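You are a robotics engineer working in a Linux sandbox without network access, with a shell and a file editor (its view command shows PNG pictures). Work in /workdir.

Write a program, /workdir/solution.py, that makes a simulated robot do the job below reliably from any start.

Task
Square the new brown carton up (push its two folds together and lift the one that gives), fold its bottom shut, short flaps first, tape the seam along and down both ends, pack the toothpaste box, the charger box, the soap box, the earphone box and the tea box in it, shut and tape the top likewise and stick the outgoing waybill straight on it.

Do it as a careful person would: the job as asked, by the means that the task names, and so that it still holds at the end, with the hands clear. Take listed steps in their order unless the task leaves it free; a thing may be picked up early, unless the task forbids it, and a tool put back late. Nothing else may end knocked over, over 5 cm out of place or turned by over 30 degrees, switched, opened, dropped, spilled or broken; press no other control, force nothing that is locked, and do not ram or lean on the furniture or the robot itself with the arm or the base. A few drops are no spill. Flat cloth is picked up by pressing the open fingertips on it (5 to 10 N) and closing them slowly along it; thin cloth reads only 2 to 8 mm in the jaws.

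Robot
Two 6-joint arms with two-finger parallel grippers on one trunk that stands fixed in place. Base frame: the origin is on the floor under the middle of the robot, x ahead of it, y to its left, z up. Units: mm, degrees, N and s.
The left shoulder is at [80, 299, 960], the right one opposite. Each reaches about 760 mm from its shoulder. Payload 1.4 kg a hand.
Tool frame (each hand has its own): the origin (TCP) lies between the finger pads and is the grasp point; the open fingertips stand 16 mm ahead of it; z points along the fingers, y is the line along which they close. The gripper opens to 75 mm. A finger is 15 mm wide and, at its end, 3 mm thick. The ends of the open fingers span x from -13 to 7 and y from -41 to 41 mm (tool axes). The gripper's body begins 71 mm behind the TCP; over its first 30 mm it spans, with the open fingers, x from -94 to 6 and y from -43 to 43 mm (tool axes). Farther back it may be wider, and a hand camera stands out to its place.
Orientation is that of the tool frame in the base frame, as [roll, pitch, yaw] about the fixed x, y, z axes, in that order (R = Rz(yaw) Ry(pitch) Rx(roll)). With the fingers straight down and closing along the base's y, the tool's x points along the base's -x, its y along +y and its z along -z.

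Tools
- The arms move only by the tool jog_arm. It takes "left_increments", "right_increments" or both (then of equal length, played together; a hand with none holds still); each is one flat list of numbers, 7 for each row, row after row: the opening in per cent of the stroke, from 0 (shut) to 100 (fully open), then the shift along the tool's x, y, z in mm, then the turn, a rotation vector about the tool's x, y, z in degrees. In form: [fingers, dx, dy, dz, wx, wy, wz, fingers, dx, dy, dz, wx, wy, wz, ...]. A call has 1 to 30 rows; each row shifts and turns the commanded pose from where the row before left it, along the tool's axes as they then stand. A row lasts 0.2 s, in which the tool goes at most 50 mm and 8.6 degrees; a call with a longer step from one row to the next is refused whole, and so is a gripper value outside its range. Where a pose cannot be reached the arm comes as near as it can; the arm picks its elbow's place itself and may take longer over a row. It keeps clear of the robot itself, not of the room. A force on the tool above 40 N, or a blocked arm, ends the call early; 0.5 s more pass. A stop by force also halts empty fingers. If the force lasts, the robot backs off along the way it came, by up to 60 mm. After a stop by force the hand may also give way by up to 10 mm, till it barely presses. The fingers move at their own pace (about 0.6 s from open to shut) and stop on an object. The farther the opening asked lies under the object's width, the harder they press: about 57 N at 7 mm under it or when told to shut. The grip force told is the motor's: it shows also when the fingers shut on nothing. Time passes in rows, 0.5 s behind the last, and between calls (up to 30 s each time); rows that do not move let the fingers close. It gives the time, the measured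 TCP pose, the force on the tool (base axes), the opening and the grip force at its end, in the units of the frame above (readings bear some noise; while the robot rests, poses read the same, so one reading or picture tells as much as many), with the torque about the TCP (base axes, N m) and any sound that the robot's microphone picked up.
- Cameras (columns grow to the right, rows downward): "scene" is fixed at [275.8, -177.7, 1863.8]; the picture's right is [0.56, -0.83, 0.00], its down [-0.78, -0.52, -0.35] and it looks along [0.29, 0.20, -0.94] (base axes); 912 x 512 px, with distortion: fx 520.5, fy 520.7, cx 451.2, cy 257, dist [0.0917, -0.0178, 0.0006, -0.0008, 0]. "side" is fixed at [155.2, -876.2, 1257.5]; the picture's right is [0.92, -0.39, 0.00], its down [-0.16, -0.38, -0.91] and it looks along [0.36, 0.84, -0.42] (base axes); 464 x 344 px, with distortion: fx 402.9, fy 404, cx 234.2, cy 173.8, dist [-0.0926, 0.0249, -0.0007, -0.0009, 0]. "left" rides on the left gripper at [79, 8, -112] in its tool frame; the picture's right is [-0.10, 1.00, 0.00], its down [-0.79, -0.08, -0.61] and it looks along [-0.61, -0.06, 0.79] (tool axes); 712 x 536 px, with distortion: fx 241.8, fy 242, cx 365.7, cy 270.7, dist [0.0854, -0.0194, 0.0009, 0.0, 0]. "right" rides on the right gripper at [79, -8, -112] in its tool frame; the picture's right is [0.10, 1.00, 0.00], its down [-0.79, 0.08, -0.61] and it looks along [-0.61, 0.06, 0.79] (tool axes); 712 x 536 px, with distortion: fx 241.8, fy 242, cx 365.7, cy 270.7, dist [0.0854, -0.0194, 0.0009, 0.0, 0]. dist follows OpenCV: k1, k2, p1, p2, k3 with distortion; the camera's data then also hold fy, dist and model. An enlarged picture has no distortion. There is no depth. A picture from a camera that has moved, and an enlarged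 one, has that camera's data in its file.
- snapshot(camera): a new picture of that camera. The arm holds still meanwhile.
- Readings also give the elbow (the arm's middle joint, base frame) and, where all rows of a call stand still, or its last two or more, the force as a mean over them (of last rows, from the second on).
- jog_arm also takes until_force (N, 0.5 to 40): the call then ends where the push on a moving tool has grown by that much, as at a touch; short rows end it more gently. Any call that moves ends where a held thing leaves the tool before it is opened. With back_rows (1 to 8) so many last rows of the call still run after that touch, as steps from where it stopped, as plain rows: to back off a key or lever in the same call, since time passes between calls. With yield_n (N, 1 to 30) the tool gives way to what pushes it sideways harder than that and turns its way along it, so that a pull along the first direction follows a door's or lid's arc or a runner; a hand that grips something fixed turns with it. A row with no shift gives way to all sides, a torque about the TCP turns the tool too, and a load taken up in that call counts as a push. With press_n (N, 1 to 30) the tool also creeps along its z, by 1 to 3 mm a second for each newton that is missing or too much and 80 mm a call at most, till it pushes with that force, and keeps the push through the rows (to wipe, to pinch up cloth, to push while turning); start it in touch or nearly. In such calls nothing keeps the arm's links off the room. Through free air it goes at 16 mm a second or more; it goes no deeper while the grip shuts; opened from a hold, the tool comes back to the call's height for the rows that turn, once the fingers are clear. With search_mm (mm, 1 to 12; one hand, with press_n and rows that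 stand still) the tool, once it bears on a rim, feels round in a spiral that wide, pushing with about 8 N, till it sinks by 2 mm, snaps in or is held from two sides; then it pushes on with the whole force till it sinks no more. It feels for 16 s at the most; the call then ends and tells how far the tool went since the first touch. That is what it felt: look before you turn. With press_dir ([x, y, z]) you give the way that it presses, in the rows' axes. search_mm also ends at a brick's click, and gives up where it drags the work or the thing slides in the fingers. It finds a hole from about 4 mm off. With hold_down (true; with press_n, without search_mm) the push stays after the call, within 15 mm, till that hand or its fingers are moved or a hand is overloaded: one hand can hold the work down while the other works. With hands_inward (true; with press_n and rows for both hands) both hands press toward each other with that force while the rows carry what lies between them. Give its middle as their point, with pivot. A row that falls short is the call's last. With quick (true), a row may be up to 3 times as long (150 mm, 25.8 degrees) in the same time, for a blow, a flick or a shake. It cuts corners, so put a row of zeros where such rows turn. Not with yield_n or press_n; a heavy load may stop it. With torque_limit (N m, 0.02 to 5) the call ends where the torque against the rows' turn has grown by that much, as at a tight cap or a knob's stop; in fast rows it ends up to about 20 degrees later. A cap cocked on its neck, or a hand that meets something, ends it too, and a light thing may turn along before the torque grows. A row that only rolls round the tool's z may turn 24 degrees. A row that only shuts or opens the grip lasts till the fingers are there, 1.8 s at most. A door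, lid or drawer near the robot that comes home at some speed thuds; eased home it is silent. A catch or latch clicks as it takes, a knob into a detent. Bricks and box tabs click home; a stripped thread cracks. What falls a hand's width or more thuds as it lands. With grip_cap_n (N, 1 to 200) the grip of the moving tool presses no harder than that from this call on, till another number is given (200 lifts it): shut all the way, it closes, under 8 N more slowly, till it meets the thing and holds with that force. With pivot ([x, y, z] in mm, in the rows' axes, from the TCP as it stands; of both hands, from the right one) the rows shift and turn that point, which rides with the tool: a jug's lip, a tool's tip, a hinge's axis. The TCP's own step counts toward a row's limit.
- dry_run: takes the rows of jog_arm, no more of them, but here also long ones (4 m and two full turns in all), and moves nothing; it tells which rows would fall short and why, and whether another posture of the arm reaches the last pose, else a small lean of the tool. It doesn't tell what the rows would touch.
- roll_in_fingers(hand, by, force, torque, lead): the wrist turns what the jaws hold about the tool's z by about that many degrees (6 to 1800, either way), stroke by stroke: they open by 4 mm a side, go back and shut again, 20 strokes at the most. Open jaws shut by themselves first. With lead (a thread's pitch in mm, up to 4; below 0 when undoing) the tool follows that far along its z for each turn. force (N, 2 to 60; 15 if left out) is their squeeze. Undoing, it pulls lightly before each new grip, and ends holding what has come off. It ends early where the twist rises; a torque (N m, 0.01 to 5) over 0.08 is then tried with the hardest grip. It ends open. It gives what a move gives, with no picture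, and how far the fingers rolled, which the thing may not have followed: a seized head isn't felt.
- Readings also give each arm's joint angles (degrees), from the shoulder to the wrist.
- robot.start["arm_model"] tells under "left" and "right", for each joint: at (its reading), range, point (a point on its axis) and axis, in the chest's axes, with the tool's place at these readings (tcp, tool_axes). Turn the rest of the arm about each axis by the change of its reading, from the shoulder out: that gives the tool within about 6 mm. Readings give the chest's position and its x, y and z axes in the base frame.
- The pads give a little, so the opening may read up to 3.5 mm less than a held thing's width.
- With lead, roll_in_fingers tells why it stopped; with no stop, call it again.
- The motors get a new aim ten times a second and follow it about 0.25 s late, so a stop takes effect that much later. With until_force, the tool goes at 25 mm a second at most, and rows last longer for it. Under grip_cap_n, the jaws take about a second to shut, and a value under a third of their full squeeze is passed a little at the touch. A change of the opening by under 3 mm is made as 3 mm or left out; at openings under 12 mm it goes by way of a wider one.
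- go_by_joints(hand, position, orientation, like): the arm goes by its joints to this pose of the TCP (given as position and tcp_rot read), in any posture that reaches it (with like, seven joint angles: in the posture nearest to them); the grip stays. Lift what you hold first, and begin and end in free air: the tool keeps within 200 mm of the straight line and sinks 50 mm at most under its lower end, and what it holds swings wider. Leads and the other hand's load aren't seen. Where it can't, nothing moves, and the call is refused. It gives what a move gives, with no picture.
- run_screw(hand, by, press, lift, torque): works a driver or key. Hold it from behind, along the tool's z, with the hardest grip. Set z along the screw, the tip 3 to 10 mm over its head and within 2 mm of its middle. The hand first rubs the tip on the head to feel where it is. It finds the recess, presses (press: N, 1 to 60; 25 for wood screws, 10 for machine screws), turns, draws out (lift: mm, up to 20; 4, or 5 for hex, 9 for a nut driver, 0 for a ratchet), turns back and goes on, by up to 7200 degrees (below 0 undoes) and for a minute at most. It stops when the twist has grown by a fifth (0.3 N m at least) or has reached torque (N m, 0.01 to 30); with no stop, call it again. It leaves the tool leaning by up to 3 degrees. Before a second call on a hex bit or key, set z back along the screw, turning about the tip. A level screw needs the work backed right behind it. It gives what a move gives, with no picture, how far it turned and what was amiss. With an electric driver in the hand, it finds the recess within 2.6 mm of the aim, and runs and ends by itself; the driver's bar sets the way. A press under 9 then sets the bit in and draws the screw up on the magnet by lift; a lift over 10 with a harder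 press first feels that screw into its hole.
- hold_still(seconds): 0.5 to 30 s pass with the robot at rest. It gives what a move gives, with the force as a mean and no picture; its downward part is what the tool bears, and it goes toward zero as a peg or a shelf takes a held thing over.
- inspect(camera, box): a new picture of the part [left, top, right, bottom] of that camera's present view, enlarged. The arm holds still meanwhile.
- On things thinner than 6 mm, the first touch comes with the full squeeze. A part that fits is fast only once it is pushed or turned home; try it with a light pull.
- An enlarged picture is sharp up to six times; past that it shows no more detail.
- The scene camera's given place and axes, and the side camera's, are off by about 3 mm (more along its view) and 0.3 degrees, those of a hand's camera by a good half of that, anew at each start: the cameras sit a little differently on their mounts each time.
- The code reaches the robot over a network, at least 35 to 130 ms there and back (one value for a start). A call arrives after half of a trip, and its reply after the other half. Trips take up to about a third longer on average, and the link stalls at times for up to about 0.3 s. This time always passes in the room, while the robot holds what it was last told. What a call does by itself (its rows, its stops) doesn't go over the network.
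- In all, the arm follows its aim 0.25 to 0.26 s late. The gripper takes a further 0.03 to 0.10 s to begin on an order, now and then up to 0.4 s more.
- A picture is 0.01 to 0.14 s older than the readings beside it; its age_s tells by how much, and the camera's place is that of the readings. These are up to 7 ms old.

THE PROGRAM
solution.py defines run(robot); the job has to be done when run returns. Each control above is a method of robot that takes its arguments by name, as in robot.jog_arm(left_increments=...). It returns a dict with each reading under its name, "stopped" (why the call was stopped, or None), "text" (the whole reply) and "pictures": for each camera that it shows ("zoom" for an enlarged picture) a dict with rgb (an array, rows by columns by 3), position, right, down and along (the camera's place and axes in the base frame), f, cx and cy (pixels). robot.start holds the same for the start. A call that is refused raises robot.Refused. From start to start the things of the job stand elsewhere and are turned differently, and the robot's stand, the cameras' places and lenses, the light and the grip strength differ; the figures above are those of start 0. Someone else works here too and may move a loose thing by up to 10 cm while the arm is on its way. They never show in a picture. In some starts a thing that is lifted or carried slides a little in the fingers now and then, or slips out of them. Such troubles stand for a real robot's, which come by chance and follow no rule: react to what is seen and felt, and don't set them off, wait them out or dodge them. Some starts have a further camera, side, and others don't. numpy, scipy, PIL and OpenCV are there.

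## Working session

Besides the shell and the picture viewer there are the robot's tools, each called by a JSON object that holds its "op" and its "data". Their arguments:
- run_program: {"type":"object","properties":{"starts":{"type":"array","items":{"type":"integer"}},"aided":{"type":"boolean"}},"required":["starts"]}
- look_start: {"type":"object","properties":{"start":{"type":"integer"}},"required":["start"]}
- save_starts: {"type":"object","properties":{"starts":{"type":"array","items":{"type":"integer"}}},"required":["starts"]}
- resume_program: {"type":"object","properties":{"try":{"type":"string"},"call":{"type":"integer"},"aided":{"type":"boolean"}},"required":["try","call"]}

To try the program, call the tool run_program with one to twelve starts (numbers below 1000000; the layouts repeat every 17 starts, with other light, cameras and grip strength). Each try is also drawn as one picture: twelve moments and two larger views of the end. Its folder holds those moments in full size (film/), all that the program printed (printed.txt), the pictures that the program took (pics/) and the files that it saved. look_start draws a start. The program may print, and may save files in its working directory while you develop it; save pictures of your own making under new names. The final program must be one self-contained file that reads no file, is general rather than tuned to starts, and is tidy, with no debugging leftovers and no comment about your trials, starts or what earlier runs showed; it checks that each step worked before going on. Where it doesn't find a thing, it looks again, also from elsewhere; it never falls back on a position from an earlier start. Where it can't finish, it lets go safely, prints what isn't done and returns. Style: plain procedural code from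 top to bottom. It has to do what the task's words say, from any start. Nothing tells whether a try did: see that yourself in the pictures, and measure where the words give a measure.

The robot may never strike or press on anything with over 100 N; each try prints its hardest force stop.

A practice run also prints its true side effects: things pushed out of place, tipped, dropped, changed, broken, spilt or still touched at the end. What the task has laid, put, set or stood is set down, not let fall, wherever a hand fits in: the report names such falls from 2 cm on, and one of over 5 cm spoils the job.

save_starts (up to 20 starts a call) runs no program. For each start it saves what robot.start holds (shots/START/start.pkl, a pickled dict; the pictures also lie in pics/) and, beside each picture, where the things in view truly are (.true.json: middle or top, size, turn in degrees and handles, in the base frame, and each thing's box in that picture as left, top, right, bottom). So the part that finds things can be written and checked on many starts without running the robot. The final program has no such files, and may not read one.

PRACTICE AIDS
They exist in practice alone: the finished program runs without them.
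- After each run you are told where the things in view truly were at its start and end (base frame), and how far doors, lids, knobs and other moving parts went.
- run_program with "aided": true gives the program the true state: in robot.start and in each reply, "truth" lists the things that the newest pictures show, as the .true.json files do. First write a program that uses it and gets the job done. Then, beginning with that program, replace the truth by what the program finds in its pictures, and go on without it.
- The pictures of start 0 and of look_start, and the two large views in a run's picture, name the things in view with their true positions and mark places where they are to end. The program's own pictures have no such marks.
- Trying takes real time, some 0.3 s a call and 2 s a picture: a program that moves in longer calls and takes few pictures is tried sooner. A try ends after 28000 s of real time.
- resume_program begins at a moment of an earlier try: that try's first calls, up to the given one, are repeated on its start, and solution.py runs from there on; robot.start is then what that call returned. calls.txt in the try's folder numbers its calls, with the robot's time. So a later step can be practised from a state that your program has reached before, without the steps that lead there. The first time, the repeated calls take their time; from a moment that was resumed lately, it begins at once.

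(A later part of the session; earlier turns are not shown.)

```bash
cd /workdir && cat src/h_flaps.py src/i_pick.py
```

```text
# ---------------------------------------------------------------- folding the flaps
# A style of folding is the hand's rotation and the point of it that pushes.

FLEX = 0.7      # mm by which fingers and card give for each N, unseen by the motors
FOLDER = ('left', 'right', 'right', 'left')
PUSH_SPOTS = ((0, 58), (-8, 58), (-10, 58), (0, 58))
OVERBENT = 146


def touching(k, style, fold, force=0):
    """The pose in which the hand rests on a flap that is folded thus, and its push."""
    box = STATE['carton']
    frame = box['pose'] @ flap_frame(k, fold, box['corner'])
    return on_face(frame @ shift(0, -FLEX * force), style[0], PUSH_SPOTS[k], style[1]), -force * frame[:3, 1]


def on_flap(k, style, fold, force=0):
    T, push = touching(k, style, fold, force)
    return eased(FOLDER[k], T, style[1]), push


def folding_ways(k, last):
    """The styles in which a flap can be folded this far, the folds and poses that they pass, and their scores.

    Past square the shut fingers push. Otherwise the upper one of the open fingers does, and the lower one ends on the wall.
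    """
    box, hand = STATE['carton'], FOLDER[k]
    wall = (box['pose'] @ wall_frame(k))[:3, :3]
    if last == OVERBENT:
        styles = [(lean(heading(-wall[:, 1]), tilt, spin + half), TIP)
                  for tilt in range(-20, 41, 10) for spin in range(-30, 31, 10) for half in (0, 180)]
    else:
        styles = [(wall @ rot(X, -tilt) @ rot(Y, slant) @ axes(-Z, flip * Y), TIP - 39 * flip * Y)
                  for tilt in (32, 38) for slant in range(-40, 41, 10) for flip in (1, -1)]
    folds, gap = [-22, 20, *np.arange(last, 45, -20)[::-1]], 75 * (last != OVERBENT)
    ways = np.array([eased(hand, [touching(k, style, fold)[0] for fold in folds], style[1]) for style in styles])
    states = [surroundings('carton') + panels(with_folds(box, [k], max(fold, 0))) for fold in folds]
    if k == 1 and gap:
        states[-1] += [panels(with_folds(box, [3], fold))[7] for fold in (30, 60)]
    scores = [rate(hand, ways[:, j:j + 1], state, gap) for j, state in enumerate(states)]
    return styles, folds, ways, np.min(scores + [clearance(hand, posture(hand, ways[:, -1]), panels(box)[k:k + 1], 0) + 12], 0)


def pinching(held, grip, bend):
    return STATE['carton']['pose'] @ flap_frame(held, bend) @ grip


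def brace(k, fold):
    """The unbraced carton would shear under the first push; leaning the pinched flap in presses its free end on the table."""
    return np.interp(fold, (30, 80), (18, 8)) * (k == 0)


def beside(hand, ways, others):
    """A score for how far each way stays from the other arm; a soft arm is told to go well beyond where it stands."""
    gaps = np.min([clearance(hand, q, [], 40, None, other) for q, other in zip(posture(hand, ways).transpose(1, 0, 2), others)], 0)
    return np.minimum(gaps, gaps / 3)


def overall(*scores):
    """The least of these scores, with a little regard for the others."""
    scores = np.minimum(25, np.broadcast_arrays(*scores))
    return scores.min(0) + scores.sum(0) / 20


def push_flap(k, style, last, anchor):
    """Folds a flap step by step, going on only when the fingers have caught up. anchor gives the other hand's station."""
    hand, fold, stalls = FOLDER[k], 36, 0
    ARM[hand]['point'] = style[1]
    follow(10, **{hand: on_flap(k, style, 0)})
    for _ in range(20):
        push = on_flap(k, style, fold, 7.5 + 1.5 * (k > 1))
        follow(12, **{hand: push, other_hand(hand): anchor(fold, push[1] * [1, 1, 0])})
        report('flap %d %d' % (k, fold))
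        _, lag, out = (off_aim(hand) - off_aim(other_hand(hand)) * [1, 1, 0]) @ (STATE['carton']['pose'] @ flap_frame(k, fold))[:3, :3]
        leeway = 4 * stalls * (fold > 130)
        caught_up = lag < 6 + 3 * (fold == 88) + leeway and out > -10 - leeway
        if caught_up and fold == last:
            STATE['carton'] = with_folds(STATE['carton'], [k], 90)
            return
        trim(hand, gain=0.7)
        trim(other_hand(hand), Z, 0.6, turning=False)
        fold, stalls = min(last, fold + 13 * caught_up), stalls + (not caught_up and fold > 130)
    fail('a flap does not fold')


def flap_grips(s):
    return [pose([s, BOARD / 2, 56], rot(Y, slant) @ axes(-Z, flip * Y)) for slant in range(-70, 71, 5) for flip in (1, -1)]


def check_pinch(hand):
    if not 1 < finger_gap(hand) < 7:
        fail('the flap is not between the fingers')


def true_up():
    """Pinches both short flaps and twists the standing carton square; it has sagged while it lay."""
    for _ in range(3):
        box, ways = STATE['carton'], {}
        if box['corner'] > 85.5:
            return
        for k, hand in enumerate(HANDS):
            tries = np.array([[box['pose'] @ flap_frame(k, 0, corner) @ grip for corner in (box['corner'], 102, 90)] for grip in flap_grips(0)])
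            tries = np.concatenate([lifted(hand, 45, tries[:, :1]), tries, lifted(hand, 45, tries[:, 2:])], 1)
            free = surroundings('carton') + panels(box)[6:8]
            ways[hand] = choose('pinch a short flap', tries, overall(rate(hand, tries, free, 45), 25 + 20 * tries[:, 1, 2, 2] ** 2 - 20))
        bring({hand: way[0] for hand, way in ways.items()}, 60)
        if carton_moved():
            continue
        follow(12, **{hand: way[1] for hand, way in ways.items()})
        settle(*HANDS)
        fingers(5, left=0, right=0)
        report('pinched')
        for k in (2, 3):
            follow(8, 3, **{hand: way[k] for hand, way in ways.items()})
            report('twisted')
            wait(5 if k == 2 else 0.5)
        fingers(4, left=40, right=40)
        follow(15, **{hand: way[4] for hand, way in ways.items()})
        STATE['carton'] = {**box, 'corner': 88}
        withdraw(corner=6)
    if STATE['carton']['corner'] < 83:
        fail('the carton does not stay square')


def fold_pinching(k, last, held, s, lock=0):
    """Folds a flap while the other hand holds the light carton by a standing flap, which it then bends in by `lock` over it."""
    box, hand = STATE['carton'], FOLDER[k]
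    holder = other_hand(hand)
    styles, folds, ways, scores = folding_ways(k, last)
    grips = flap_grips(s)
    standing = box['pose'] @ flap_frame(held, box['flaps'][held], box['corner'])
    free = surroundings('carton') + [panels(box)[4 + j] for j in range(4) if j != held]
    grip_scores = overall(rate(holder, [[lifted(holder, 45, standing @ grip), standing @ grip] for grip in grips], free, 45),
                          rate(holder, [[pinching(held, grip, bend) for bend in (brace(k, 0), lock / 2, lock)] for grip in grips], free, 4),
                          [40 * abs(grip[2, 2]) - 8 for grip in grips])
    pairs = [(i, j) for j in np.flatnonzero(grip_scores > -2) for i in np.argsort(-scores)[:25]]
    gaps = {j: beside(hand, ways, [as_obstacle(holder, posture(holder, pinching(held, grips[j], brace(k, fold) + lock * (fold == last))), 20)
                                   for fold in folds]) for j in {j for _, j in pairs}}
    i, j = choose('fold a flap', pairs, [overall(scores[i], grip_scores[j], gaps[j][i]) for i, j in pairs])
    debug('   apart', [round(scores[i]), round(grip_scores[j]), round(gaps[j][i])])
    style, grip = styles[i], grips[j]
    bring({hand: ways[i][0], holder: lifted(holder, 45, standing @ grip)}, {hand: 100 * (last != OVERBENT), holder: 60})
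    if carton_moved():
        return fold_pinching(k, last, held, s, lock)
    follow(12, **{holder: standing @ grip})
    settle(holder)
    fingers(5, **{holder: 0})
    report('pinched %.1f' % finger_gap(holder))
    check_pinch(holder)
    follow(8, 4, **{holder: (pinching(held, grip, brace(k, 0)), -5 * Z)})
    report('braced')
    STATE['carton'] = {**box, 'corner': 90}
    push_flap(k, style, last, lambda fold, push: (pinching(held, grip, brace(k, fold)), -push - 5 * Z))
    if lock:
        for bend in np.linspace(0, lock, 4)[1:]:
            follow(8, 3, **{holder: (pinching(held, grip, bend), -8 * Z)})
            trim(holder, Z, 0.6, turning=False)
            report('lock')
    pinch = pinching(held, grip, brace(k, last) + 0.55 * lock)
    if k < 2:
        wait(12)
        relax(hand)
        follow(12, 3, **{hand: off_flap(k, style, last), holder: pinch})
    relax(holder)
    follow(**{holder: pinch})
    fingers(4, **{holder: 30})
    follow(15, **{holder: [pinch @ shift(z=-35), lifted(holder, 25, pinch @ shift(z=-35))]})
    STATE['carton'] = with_folds(STATE['carton'], [held], 0.55 * lock)
    return style


def fold_pressing(k):
    """Folds a long flap and stays on it, while the other hand holds the carton where it has just folded one."""
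    hand = FOLDER[k]
    styles, folds, ways, scores = folding_ways(k, 88)
    gaps = beside(hand, ways, [other_arm(hand)] * len(folds))
    i = choose('fold a flap', range(len(styles)), overall(scores, gaps))
    debug('   apart', [round(scores[i]), round(gaps[i])])
    travel(hand, ways[i][0], surroundings(), 100)
    settle(hand)
    pressing = ARM[other_hand(hand)]['aim']
    push_flap(k, styles[i], 88, lambda fold, push: (pressing, -push - 11 * Z))
    return styles[i]


def off_flap(k, style, last):
    """The stations by which the fingers let a flap spring back and leave it."""
    return [on_flap(k, style, last - 25, 4), on_flap(k, style, 0.55 * last), lifted(FOLDER[k], 35, on_flap(k, style, 0.3 * last)[0])]


def withdraw(flaps=(), corner=1.0):
    for hand in HANDS:
        ARM[hand]['point'] = TIP
        park(hand)
    find_carton(flaps, corner)
    report('rest')


def fold_left_flap():
    """A short flap is bent far in, so that it stays down."""
    if STATE['carton']['flaps'][0] < 45:
        true_up()
    fold_pinching(0, OVERBENT, 1, 0)
    withdraw()


def fold_right_flap(packed):
    """Over the boxes there is no room to bend it far in; there the far long flap is leaned on it."""
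    fold_pinching(1, 92 if packed else OVERBENT, 3, -85, 62 * packed)
    withdraw((3,))


def fold_long_flaps():
    far = fold_pinching(3, 88, 2, -25)
    near = fold_pressing(2)
    follow(left=on_flap(3, far, 88, 12), right=on_flap(2, near, 88, 12))
    wait(10)
    for hand in HANDS:
        relax(hand)
    follow(12, left=off_flap(3, far, 90), right=off_flap(2, near, 90))
    STATE['carton'] = with_folds(STATE['carton'], (2, 3), 53)
    withdraw((2, 3))


# ---------------------------------------------------------------- picking and placing

def end_for_end(T):
    return T @ pose(np.zeros(3), rot(Z, 180))


def change(A, B):
    return np.linalg.norm(B[:2, 3] - A[:2, 3]) + abs(wrap(heading(B[:3, 0]) - heading(A[:3, 0])))


def search_near(name, views):
    """Looks for a thing round its known place. Tells how well it is seen, and where."""
    old = THINGS[name]
    if name in BOXES:
        T = match_print(name, views[0], old, 130, range(0, 360, 6), 2)[1]
        match, T = match_print(name, views[0], T, 4, range(-4, 5), 0.8)
        score, T = match - 0.25, T if T[:3, 0] @ old[:3, 0] > 0 else end_for_end(T)
    else:
        score, T = search(name, views, old[:2, 3], (130, 130), heading(old[:3, 0]) + np.arange(-48, 49, 12))
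    debug('  near', name, round(score, 2), (T[:2, 3] - old[:2, 3]).round(), round(wrap(heading(T[:3, 0]) - heading(old[:3, 0]))))
    return score, T


def find_thing(name, hand):
    """Finds a thing exactly with a hand's camera. While it is not seen, searches the whole table and looks from elsewhere."""
    for choice in range(4):
        middle = corners(bulk(name, THINGS[name])).mean((0, 1))
        views = look_from(hand, middle, (260, 300, 340), surroundings(), choice)
        score, T = search_near(name, views) if views else (0, None)
        if score > 0.44 - 0.04 * choice or score > 0.35 and change(THINGS[name], T) < 18:
            THINGS[name] = T
            return
        park(hand)
        views.append(look('scene'))
        look_round(views, surroundings())
        THINGS[name] = search_table(name, views)[1]
    fail(f'the {name} is not to be seen')


def held_balls(name, grip):
    """Balls, in the tool's frame, that fill a thing held thus."""
    balls = []
    for middle, _, half in bulk(name, np.eye(4)):
        radius = min(half[1], half[2]) + 2
        counts = np.ceil(half[:2] / radius).astype(int)
        xs, ys = (np.linspace(-1, 1, count) * max(side - radius, 0) for count, side in zip(counts, half))
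        balls += [(*xf(inv(grip), middle + [x, y, 0]), radius) for x in xs for y in ys]
    return np.array(balls)


def holds(hand, name):
    return abs(finger_gap(hand) + 1.5 - SHAPES[name][0]['size'][1]) < 5


def looks_alike(name, earlier, view):
    """Tells whether two close pictures agree, as far as they show it, on the pattern of a thing's top where it should lie."""
    patterns = []
    for seen, rim_width in ((earlier, 6), (view, 12)):
        rows = []
        for part in SHAPES[name][:2]:
            reach = [np.arange(-size // 2 - rim_width, size // 2 + rim_width) for size in (part['size'][0], max(SHAPES[name][-1]['size'][1], part['size'][1]))]
            points = grid(THINGS[name] @ shift(*part['at'], part['size'][2]), *reach)
            image, shown = sample(seen, tint(seen).transpose(1, 2, 0), points) * np.float32([2, 2, 1]), grow(unhidden(seen, points) > 0.01, -4)
            rows.append(np.dstack([(cv2.GaussianBlur(image, (0, 0), 1.5) - cv2.GaussianBlur(image, (0, 0), 5)) * shown[..., None], shown]))
        patterns.append(rows)
    sums = sum(np.array([cv2.matchTemplate(*map(np.ascontiguousarray, pair), cv2.TM_CCORR) for pair in (
        (b[..., :3], a[..., :3]), (b[..., 3], (a[..., :3] ** 2).sum(2)), ((b[..., :3] ** 2).sum(2), a[..., 3]))]) for a, b in zip(*patterns))
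    debug('  alike', np.max(sums[0] / np.sqrt(sums[1] * sums[2] + 1)).round(2), sums[1].max().round())
    return sums[1].max() < 6 or np.max(sums[0] / np.sqrt(sums[1] * sums[2] + 1)) > 0.35


def reach_round(hand, name, grip, wary):
    """Lowers the open fingers round a thing. Tells whether they got there; when wary, also whether it has stayed in its place."""
    view = look(hand)
    score, T = search_near(name, [view, look('scene')])
    if change(THINGS[name], T) < 15 and score > 0.3:
        THINGS[name] = T
    elif wary:
        return False
    for height in (48, 20, 0):
        follow(12 if height > 20 else 8, **{hand: lifted(hand, height, THINGS[name] @ grip)})
        if height < 48 and off_aim(hand)[2] > 8:
            return False
        if height != 20:
            settle(hand)
            earlier, view = view, look(hand)
            if wary and not looks_alike(name, earlier, view):
                return False
    return True


def pick(hand, name, best_grip, opening=100):
    """Takes a thing by the grip that suits where it lies, and lifts it. Gives that grip, in the thing's frame."""
    for attempt in range(6):
        before = THINGS[name]
        find_thing(name, hand)
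        wary = attempt == 0 or change(before, THINGS[name]) > 15
        grip = best_grip()
        travel(hand, lifted(hand, 85, THINGS[name] @ grip), surroundings(), opening)
        if reach_round(hand, name, grip, wary):
            fingers(5, **{hand: 0})
            debug('  gap', finger_gap(hand), off_aim(hand).round(1))
            if holds(hand, name):
                weight, centre = WEIGHTS[name]
                ARM[hand].update(held=held_balls(name, grip), weight=[(weight * Z, xf(inv(grip), centre))], load=(name, THINGS.pop(name), grip))
                follow(12, **{hand: lifted(hand, 70)})
                return grip
            fingers(4, **{hand: opening})
        debug('again pick')
        follow(15, **{hand: lifted(hand, 85, THINGS[name] @ grip)})
    return fail(f'the {name} cannot be gripped')


def let_go(hand, opening):
    ARM[hand].update(held=None, load=None, weight=[], point=TIP, trim=np.zeros(6))
    send({hand: [command(hand, ARM[hand]['q'])] * 2})
    fingers(4, **{hand: opening})


def put(hand, name, T, grip):
    """Sets the held thing down on the table at T."""
    travel(hand, lifted(hand, 45, T @ grip), surroundings())
    settle(hand)
    follow(8, **{hand: T @ grip})
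    let_go(hand, 90)
    THINGS[name] = T
    follow(15, **{hand: lifted(hand, 85)})
```

```bash
cd /workdir && cat src/j_tape.py src/k_pack.py
```

```text
# ---------------------------------------------------------------- taping

ROLLER = np.array([230.0, -34, 28])
TAIL = 43      # the tape goes this far down the ends; from top and bottom it then nearly meets
TAPE_WAY = [(-160, -TAIL, 0), (-125, 0, 0), (-100, 12, 3), (-30, 12, 20), (40, 12, 35), (110, 12, 50), (137, -10, 54), (126, -TAIL, 54), (200, 15, 30)]


def gun_grip(slant, reverse):
    """On the handle, as near to the roll as the fingers' sloping backs allow."""
    along = 42 if reverse else min(42, 23 + slant)
    return pose([along, 0, 25 if reverse else 30], rot(Y, -slant) @ lean(spin=180 * reverse))


def carrying_grip(*places):
    slants = range(40, 0, -5)
    scores = rate('right', [[up @ T @ gun_grip(slant, False) for T in places for up in (np.eye(4), shift(z=85))] for slant in slants],
                  surroundings('gun'), 60)
    return gun_grip(choose('take the gun', slants, np.minimum(scores, 12)), False)


def gun_at(s, z, tilt):
    """The gun with its roller at s along the seam and z over the lid, its handle tilted forward from upright."""
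    return STATE['carton']['pose'] @ placed([s, 0, z + LID], rot(Y, tilt) @ np.array([-Z, -X, Y]).T, ROLLER)


def gun_stand():
    """A free place where the gun can be put with one grip and taken with the reverse one, which taping needs."""
    site = work_site()
    box = [block([*site[:2], TABLE], site[2], [LENGTH + 50, WIDTH + 50, 10])]
    places = [pose([x, y, TABLE], rot(Z, yaw)) for x in range(220, 561, 20) for y in range(-480, -139, 20)
              for yaw in (*range(-110, -39, 10), *range(40, 111, 10))]
    grips = [carrying_grip(THINGS['gun']), gun_grip(0, True), gun_grip(20, True)]
    scores = np.minimum(20, rate('right', [[up @ T @ grip for grip in grips for up in (np.eye(4), shift(z=85))] for T in places], surroundings('gun'), 60))
    for k in np.flatnonzero(scores > -2):
        blocks = bulk('gun', places[k])
        x, y, _ = corners(blocks).reshape(-1, 3).T
        others = box + bulk('feeder', THINGS['feeder'])
        scores[k] = min(scores[k], apart(blocks, others), x.min() - STATE['front'] + 20, y.min() - THINGS['feeder'][1, 3] + 80)
        scores[k] += 0.1 * min(apart(blocks, box), 60)
    return choose('turn the gun', places, scores)


def move_gun(goal):
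    grip = pick('right', 'gun', lambda: carrying_grip(THINGS['gun'], goal), 90)
    put('right', 'gun', goal, grip)


def take_gun():
    """Takes the gun from its stand in the reverse grip."""
    def best_grip():
        grips = [gun_grip(slant, True) for slant in range(0, 26, 5)]
        return choose('hold the gun', grips, np.minimum(
            rate('right', [[THINGS['gun'] @ grip] for grip in grips], surroundings('gun'), 60) + 15,
            rate('right', [[gun_at(*at) @ grip for at in TAPE_WAY] for grip in grips], ROOM + STATE['walls'], 22)))

    grip = pick('right', 'gun', best_grip, 90)
    ARM['right']['point'] = xf(inv(grip), ROLLER)
    return grip


def hold_seam():
    """Presses both long flaps shut with the left hand's open fingers."""
    C = STATE['carton']['pose']

    def above(tilt, height):
        return C @ placed([45, 0, LID + 5 + height], lean(180, tilt), TIP)

    tilts = (30, 35, 40, 45)
    tilt = choose('hold the seam', tilts, rate('left', [[above(t, 0), above(t, 60)] for t in tilts], surroundings('carton'), 55) + np.array(tilts) / 2)
    travel('left', above(tilt, 60), surroundings(), 70)
    settle('left')
    if carton_moved():
        return hold_seam()
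    follow(8, left=[above(tilt, 35), (above(tilt, 15), -9 * Z), (above(tilt, 0), -18 * Z)])
    STATE['carton'] = with_folds(STATE['carton'], (2, 3), 90)
    report('held')


def hold_lid(grip):
    """Moves the left hand to the lid's far edge, out of the gun's way, and holds the carton down there."""
    C = STATE['carton']['pose']
    other = as_obstacle('right', posture('right', np.array([gun_at(*at) @ grip for at in TAPE_WAY[3:]])), 22, ARM['right']['held'])
    places = [C @ placed([s, -66, LID + 3], lean(towards, tilt, spin), TIP) for s in (-20, 20, 60)
              for towards in range(60, 151, 15) for tilt in (25, 35, 45) for spin in range(-180, 180, 30)]
    T = choose('hold the lid', places, rate('left', [[T, shift(z=45) @ T] for T in places], surroundings('carton'), 0, None, other))
    follow(10, left=[ARM['left']['aim'], lifted('left', 14), lifted('left', 50, pose(40 * C[:3, 0]) @ ARM['left']['aim'])])
    travel('left', shift(z=45) @ T, surroundings(), 0)
    settle('left')
    follow(8, left=[T, (T, -14 * Z)])


def seen_grip(grip):
    """The grip, corrected by how far aside the scene camera sees the orange band on the gun's roll and roller."""
    G = where('right') @ inv(grip)
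    view = look('scene', xf(G, [170, 0, 28]), 140)
    facing = heading(xf(inv(G), view_pose(view)[:3, 3]) - ROLLER)
    lines = np.array([middle + radius * rot(Z, facing + angle) @ X for middle, radius in (([*SHAPES['gun'][1]['at'], 28], 54), (ROLLER, 12))
                      for angle in range(-50, 51, 10)])
    warmth = sample(view, np.clip(tint(view)[0] - tint(view)[1], 0, 1.1), xf(G, lines[:, None] + np.arange(-66, 67)[:, None] * Z))
    steps = cv2.blur(warmth[:, 4:] - warmth[:, :-4], (3, 1))
    band = np.sqrt(np.maximum(steps[:, :-48], 0) * np.maximum(-steps[:, 48:], 0)).mean(0)
    debug_gun(grip, np.argmax(band) - 40, band.max())
    if band.max() > 0.08:
        grip = shift(z=40 - np.argmax(band)) @ grip
    return grip


def lay_tape(grip):
    """Rolls the tape up the right end, along the seam and down the left end, and cuts it. It sticks only right on the seam."""
    C = STATE['carton']['pose']

    def roll(s, z, tilt, inward=0, down=0, gain=0.7):
        force = C[:3, :3] @ [inward, 0, -down]
        ARM['right']['point'] = xf(inv(grip), ROLLER)
        follow(8, 3, right=(gun_at(s, z, tilt) @ grip, force), left=(ARM['left']['aim'], ARM['left']['force'] * Z - 0.5 * force * [1, 1, 0]))
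        trim('right', unit(force) if force.any() else None, gain)
        s, side, z = xf(inv(C) @ where('right'), ARM['right']['point'])
        debug('  roll', np.round([s, side, z - LID]), round(tilt), *debug_sounds())
        return s, z - LID

    travel('right', gun_at(-165, -TAIL, 0) @ grip, surroundings())
    settle('right')
    grip, start = seen_grip(grip), len(STATE['heard'])
    for s, push in ((-150, 0), (-140, 0), (-125, 2), (-123, 5), (-121, 6.5), (-119, 8)):
        wall = roll(s, -TAIL, 0, push)[0]
        if push >= 5 and heard('rip', start):
            break
    else:
        fail('the tape does not stick')
    for z, push in ((-28, 5), (-14, 4), (0, 2.5), (8, 2), (14, 2), (20, 2), (26, 2)):
        s, height = roll(wall, z, 0, push, gain=0.5)
        if s > wall + 7:
            break
    s = max(s, wall + 20)
    roll(s, height, 2, gain=0)
    roll(s + 3, 15, 3, down=4, gain=0.5)
    top = roll(s + 6, 15, 4, down=8, gain=0.5)[1]
    for s in np.arange(s + 26, -29, 22):
        top = roll(s, top, (s + 115) / 5, down=8)[1]
    report('first part')
    hold_lid(grip)
    for k, s in enumerate(np.linspace(s, 95, 6)[1:]):
        grip = grip if k % 2 else seen_grip(grip)
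        top = roll(s, top, (s + 115) / 4.3, down=8)[1]
    report('second part')
    save('edge')
    roll(108, top, 52, down=5, gain=0.5)
    roll(114, top, 52, down=1, gain=0.3)
    for s, z in ((128, 0), (138, -12), (138, -27), (129, -29)):
        roll(s, top + z, 54, gain=0.4)
    end = len(STATE['heard'])
    roll(125, top - 29, 54, -2, gain=0.4)
    wall = roll(124, top - 29, 54, -5, gain=0.4)[0]
    for z in (-39, -48, -TAIL - 10, -TAIL - 10, -TAIL - 10):
        wall, height = roll(wall, top + z, 54, -5, gain=0.6)
        if height < top - TAIL - 7:
            break
    report('far wall')
    whole = heard('rip', end) and not heard('snap', start) and height < top - TAIL
    relax('right')
    for at in ((wall + 8, height + 3, 54), (150, -35, 45), (185, -15, 35), (200, 15, 30), (200, 50, 30)):
        roll(*at, gain=0)
    follow(10, left=[ARM['left']['aim'], lifted('left', 60)])
    report('cut')
    if not whole:
        fail('the tape does not run from end to end')


def tape_seam():
    grip = take_gun()
    hold_seam()
    STATE['gun'] = grip
    save('gun')
    lay_tape(grip)
    park('left')
    put('right', 'gun', STATE['stand'], grip)
    park('right')
    find_carton(corner=3)
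    report('taped')


# ---------------------------------------------------------------- packing

# Where each box goes: along the carton, across it, and how high above its floor. The left short flap keeps room to be bent in.
SLOTS = {'toothpaste box': (-20, -37, 0), 'charger box': (-7, 31, 0), 'soap box': (-62, 31, 0),
         'earphone box': (-56, 34, 30), 'tea box': (-20, -33, 34)}
PACKING_LEAN = 12


def box_grip(name, along, slant, spin, roll=0):
    """Across a box, in its frame. Rolled fingers go as deep as the table lets the lower one."""
    height = SHAPES[name][0]['size'][2]
    return placed([along, 0, max(height - 27 + abs(slant) / 3, 3 + 35 * abs(sin(roll)) + 8 * abs(sin(slant)))],
                  rot(X, roll) @ rot(Y, -slant) @ lean(spin=spin), TIP)


def in_slot(name):
    """The box as it is set down in the carton, leaning towards the middle, where the hand has room."""
    s, y, z = SLOTS[name]
    lift = SHAPES[name][0]['size'][1] / 2 * sin(PACKING_LEAN)
    return STATE['carton']['pose'] @ pose([s, y, z + lift - HALF_HEIGHT[0]], rot(X, PACKING_LEAN * np.sign(y)))


def packing_grips(name):
    """The grips on a box, and how much room each leaves the hand in the carton."""
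    length, width, _ = SHAPES[name][0]['size']
    grips = np.array([box_grip(name, along, slant, spin) for along in np.linspace(-1, 1, 11) * min(length / 2 - 9, 30)
                      for slant in np.arange(-22.5, 23, 2.5) for spin in (0, 180)])
    ways = [[in_slot(name) @ grip, shift(z=25) @ in_slot(name) @ grip] for grip in grips]
    return grips, rate('left', ways, ROOM + panels(STATE['carton'])[:8], width + 8) - np.abs(grips[:, 0, 3]) / 20


def taking(name, T, grips):
    """How well the left hand gets at a box that lies at T with each of these grips, from either end."""
    return np.array([rate('left', [[end @ grip, lifted('left', 60, end @ grip)] for grip in grips], surroundings(name), 75)
                     for end in (T, end_for_end(T))])


def best_of(what, name, grips, scores):
    """The best grip on a box; the box's known pose is turned end for end where that suits it."""
    both = overall(taking(name, THINGS[name], grips), scores)
    end, k = choose(what, list(np.ndindex(both.shape)), both.ravel())
    THINGS[name] = end_for_end(THINGS[name]) if end else THINGS[name]
    return grips[k]


def drag_nearer(name, grips):
    """Presses on a box that the fingers cannot get round, and drags it to where they can."""
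    find_thing(name, 'left')
    T = THINGS[name]
    top = xf(T, [0, 0, SHAPES[name][0]['size'][2]])
    away = heading(top - JOINTS['left'][0][0])
    others = [part for other, at in THINGS.items() if other != name for part in bulk(other, at)] + [footprint(STATE['carton'])]
    moves = [pose(-far * rot(Z, away + aside) @ X) for far in (45, 80) for aside in range(-75, 76, 25)]
    move = choose('drag a box', moves, [40 + overall(taking(name, move @ T, grips[::3]).max(), 10 + apart(
        bulk(name, move @ T) + bulk(name, blend(T, move @ T, 0.5)), others)) for move in moves])
    presses = [placed(top, lean(away + aside, tilt, spin), TIP) for aside in (-20, 0, 20) for tilt in range(0, 71, 10) for spin in (-90, 0, 90)]
    press = choose('press on a box', presses, overall(rate('left', [[shift(z=25) @ P, P, move @ P] for P in presses], surroundings(name), 0))
                   - [4 * P[2, 2] for P in presses])
    travel('left', shift(z=25) @ press, surroundings(), 0)
    settle('left')
    follow(6, left=(shift(z=-8) @ press, -5 * Z))
    press = shift(z=min(off_aim('left')[2] - 8, 6)) @ press
    follow(8, left=[(press, -5 * Z), (move @ press, 2.5 * unit(move[:3, 3]) - 5 * Z), move @ press, lifted('left', 30, move @ press)])
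    THINGS[name] = move @ T
    find_thing(name, 'left')


def bring_near(name):
    """Moves a box that lies awkwardly to a free place from which it can be packed."""
    options = [(slant, spin, roll) for slant in range(-60, 61, 10) for spin in (0, 180) for roll in range(-24, 25, 4)]
    grips = np.array([box_grip(name, 0, *option) for option in options])
    for _ in range(2):
        if taking(name, THINGS[name], grips).max() < 4:
            drag_nearer(name, grips)
    grip = pick('left', name, lambda: best_of('fetch a box', name, grips, [12 - abs(roll) / 3 - abs(slant) / 30 for slant, _, roll in options]))
    slant, spin, _ = options[int(np.argmin(np.abs(grips - grip).sum((1, 2))))]
    level = box_grip(name, 0, slant, spin)
    grips, scores = packing_grips(name)
    places = [pose([x, y, TABLE], rot(Z, yaw)) for x in range(int(STATE['front']) + 45, 581, 25)
              for y in range(220, int(STATE['left']) - 55, 25) for yaw in range(0, 360, 30)]
    fits = rate('left', [[T @ level, lifted('left', 60, T @ level), T @ grips[np.argmax(scores)]] for T in places], surroundings(), 75)
    for k in np.flatnonzero(fits > -2):
        blocks = bulk(name, places[k])
        edge = corners(blocks)[..., 0].min() - STATE['front']
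        fits[k] = overall(fits[k], room_for(blocks) - 12, apart(blocks, working_room() + [footprint(STATE['carton'])]), edge)
    put('left', name, choose('put a box down', places, fits), level)
    park('left')


def clear_room():
    for name in BOXES:
        if apart(bulk(name, THINGS[name]), working_room()) < -8:
            bring_near(name)


def way_in(low, gap):
    """Poses, from above the flaps down to this one, that keep the hand and the box clear of the carton."""
    C, way = STATE['carton']['pose'], [low]
    steps = [(tilt, along) for tilt in range(0, 16, 3) for along in range(-18, 19, 6)]
    for rise in (30, 35, 35, 35, 35, 40):
        body = xf(way[-1], [0, 0, -100])
        tries = np.array([placed(body + C[:3, :3] @ [along, 0, rise], rot(C[:3, 1], tilt) @ way[-1][:3, :3], [0, 0, -100]) for tilt, along in steps])
        scores = np.minimum(rate('left', tries[:, None], ROOM + panels(STATE['carton'])[:8], gap, ARM['left']['held']), 16)
        way.append(choose('enter the carton', tries, scores - [tilt / 6 + abs(along) / 12 for tilt, along in steps]))
    return way[::-1]


def lower_in(way):
    """Lowers the held box along its way. While it or the hand comes to rest on something too high, tries again a little aside."""
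    for k, aside in enumerate((0 * X, 7 * X, -7 * X, 6 * Y, -6 * Y, 0 * X)):
        poses = list(pose(STATE['carton']['pose'][:3, :3] @ aside) @ way)
        for stations in (poses[1:3], poses[3:5], poses[5:6])[k > 0:]:
            follow(10, 4, left=stations)
            if off_aim('left')[2] < 12:
                settle('left', within=2.5)
        follow(6, left=poses[-1])
        report('in')
        if off_aim('left')[2] < 12 + 6 * k:
            return poses
        debug('again lower')
        relax('left')
        follow(10, 4, left=poses[:1:-1])
    return fail('a box does not go into the carton')


def shove_on(y):
    """Pushes the box that has just been set down on to the left, where the hand has no room to bring it."""
    way = [STATE['carton']['pose'] @ placed([s, y, z - HALF_HEIGHT[0]], rot(X, 14) @ rot(Y, -slant) @ lean(spin=180), TIP)
           for s, z, slant in ((-36, 54, -15), (-71, 52, -34), (-71, 20, -34), (-48, 20, -21), (-26, 20, -9))]
    follow(8, 4, left=way[0])
    follow(8, 4, {'left': 33}, left=way[1])
    settle('left', within=2.5)
    follow(8, 4, left=way[2:])
    trim('left', Z, turning=False)
    follow(left=way[-1])
    report('shoved')
    follow(8, 4, left=[way[3], way[0]])


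def pack_box(name):
    if name not in THINGS:
        return
    grips, scores = packing_grips(name)
    find_thing(name, 'left')
    if np.minimum(taking(name, THINGS[name], grips), scores).max() < min(8, scores.max() - 2):
        bring_near(name)
    grip = pick('left', name, lambda: best_of('pack a box', name, grips, scores))
    gap = SHAPES[name][0]['size'][1] + 9
    way = way_in(in_slot(name) @ grip, gap)
    travel('left', way[0], surroundings())
    settle('left')
    report('above')
    way = lower_in(way)
    let_go('left', gap / 0.75)
    if name == 'charger box':
        shove_on(SLOTS[name][1])
    follow(10, 4, left=way[-2 - (name == 'charger box')::-1])
    report('out')
    withdraw()
    debug_inside()
```

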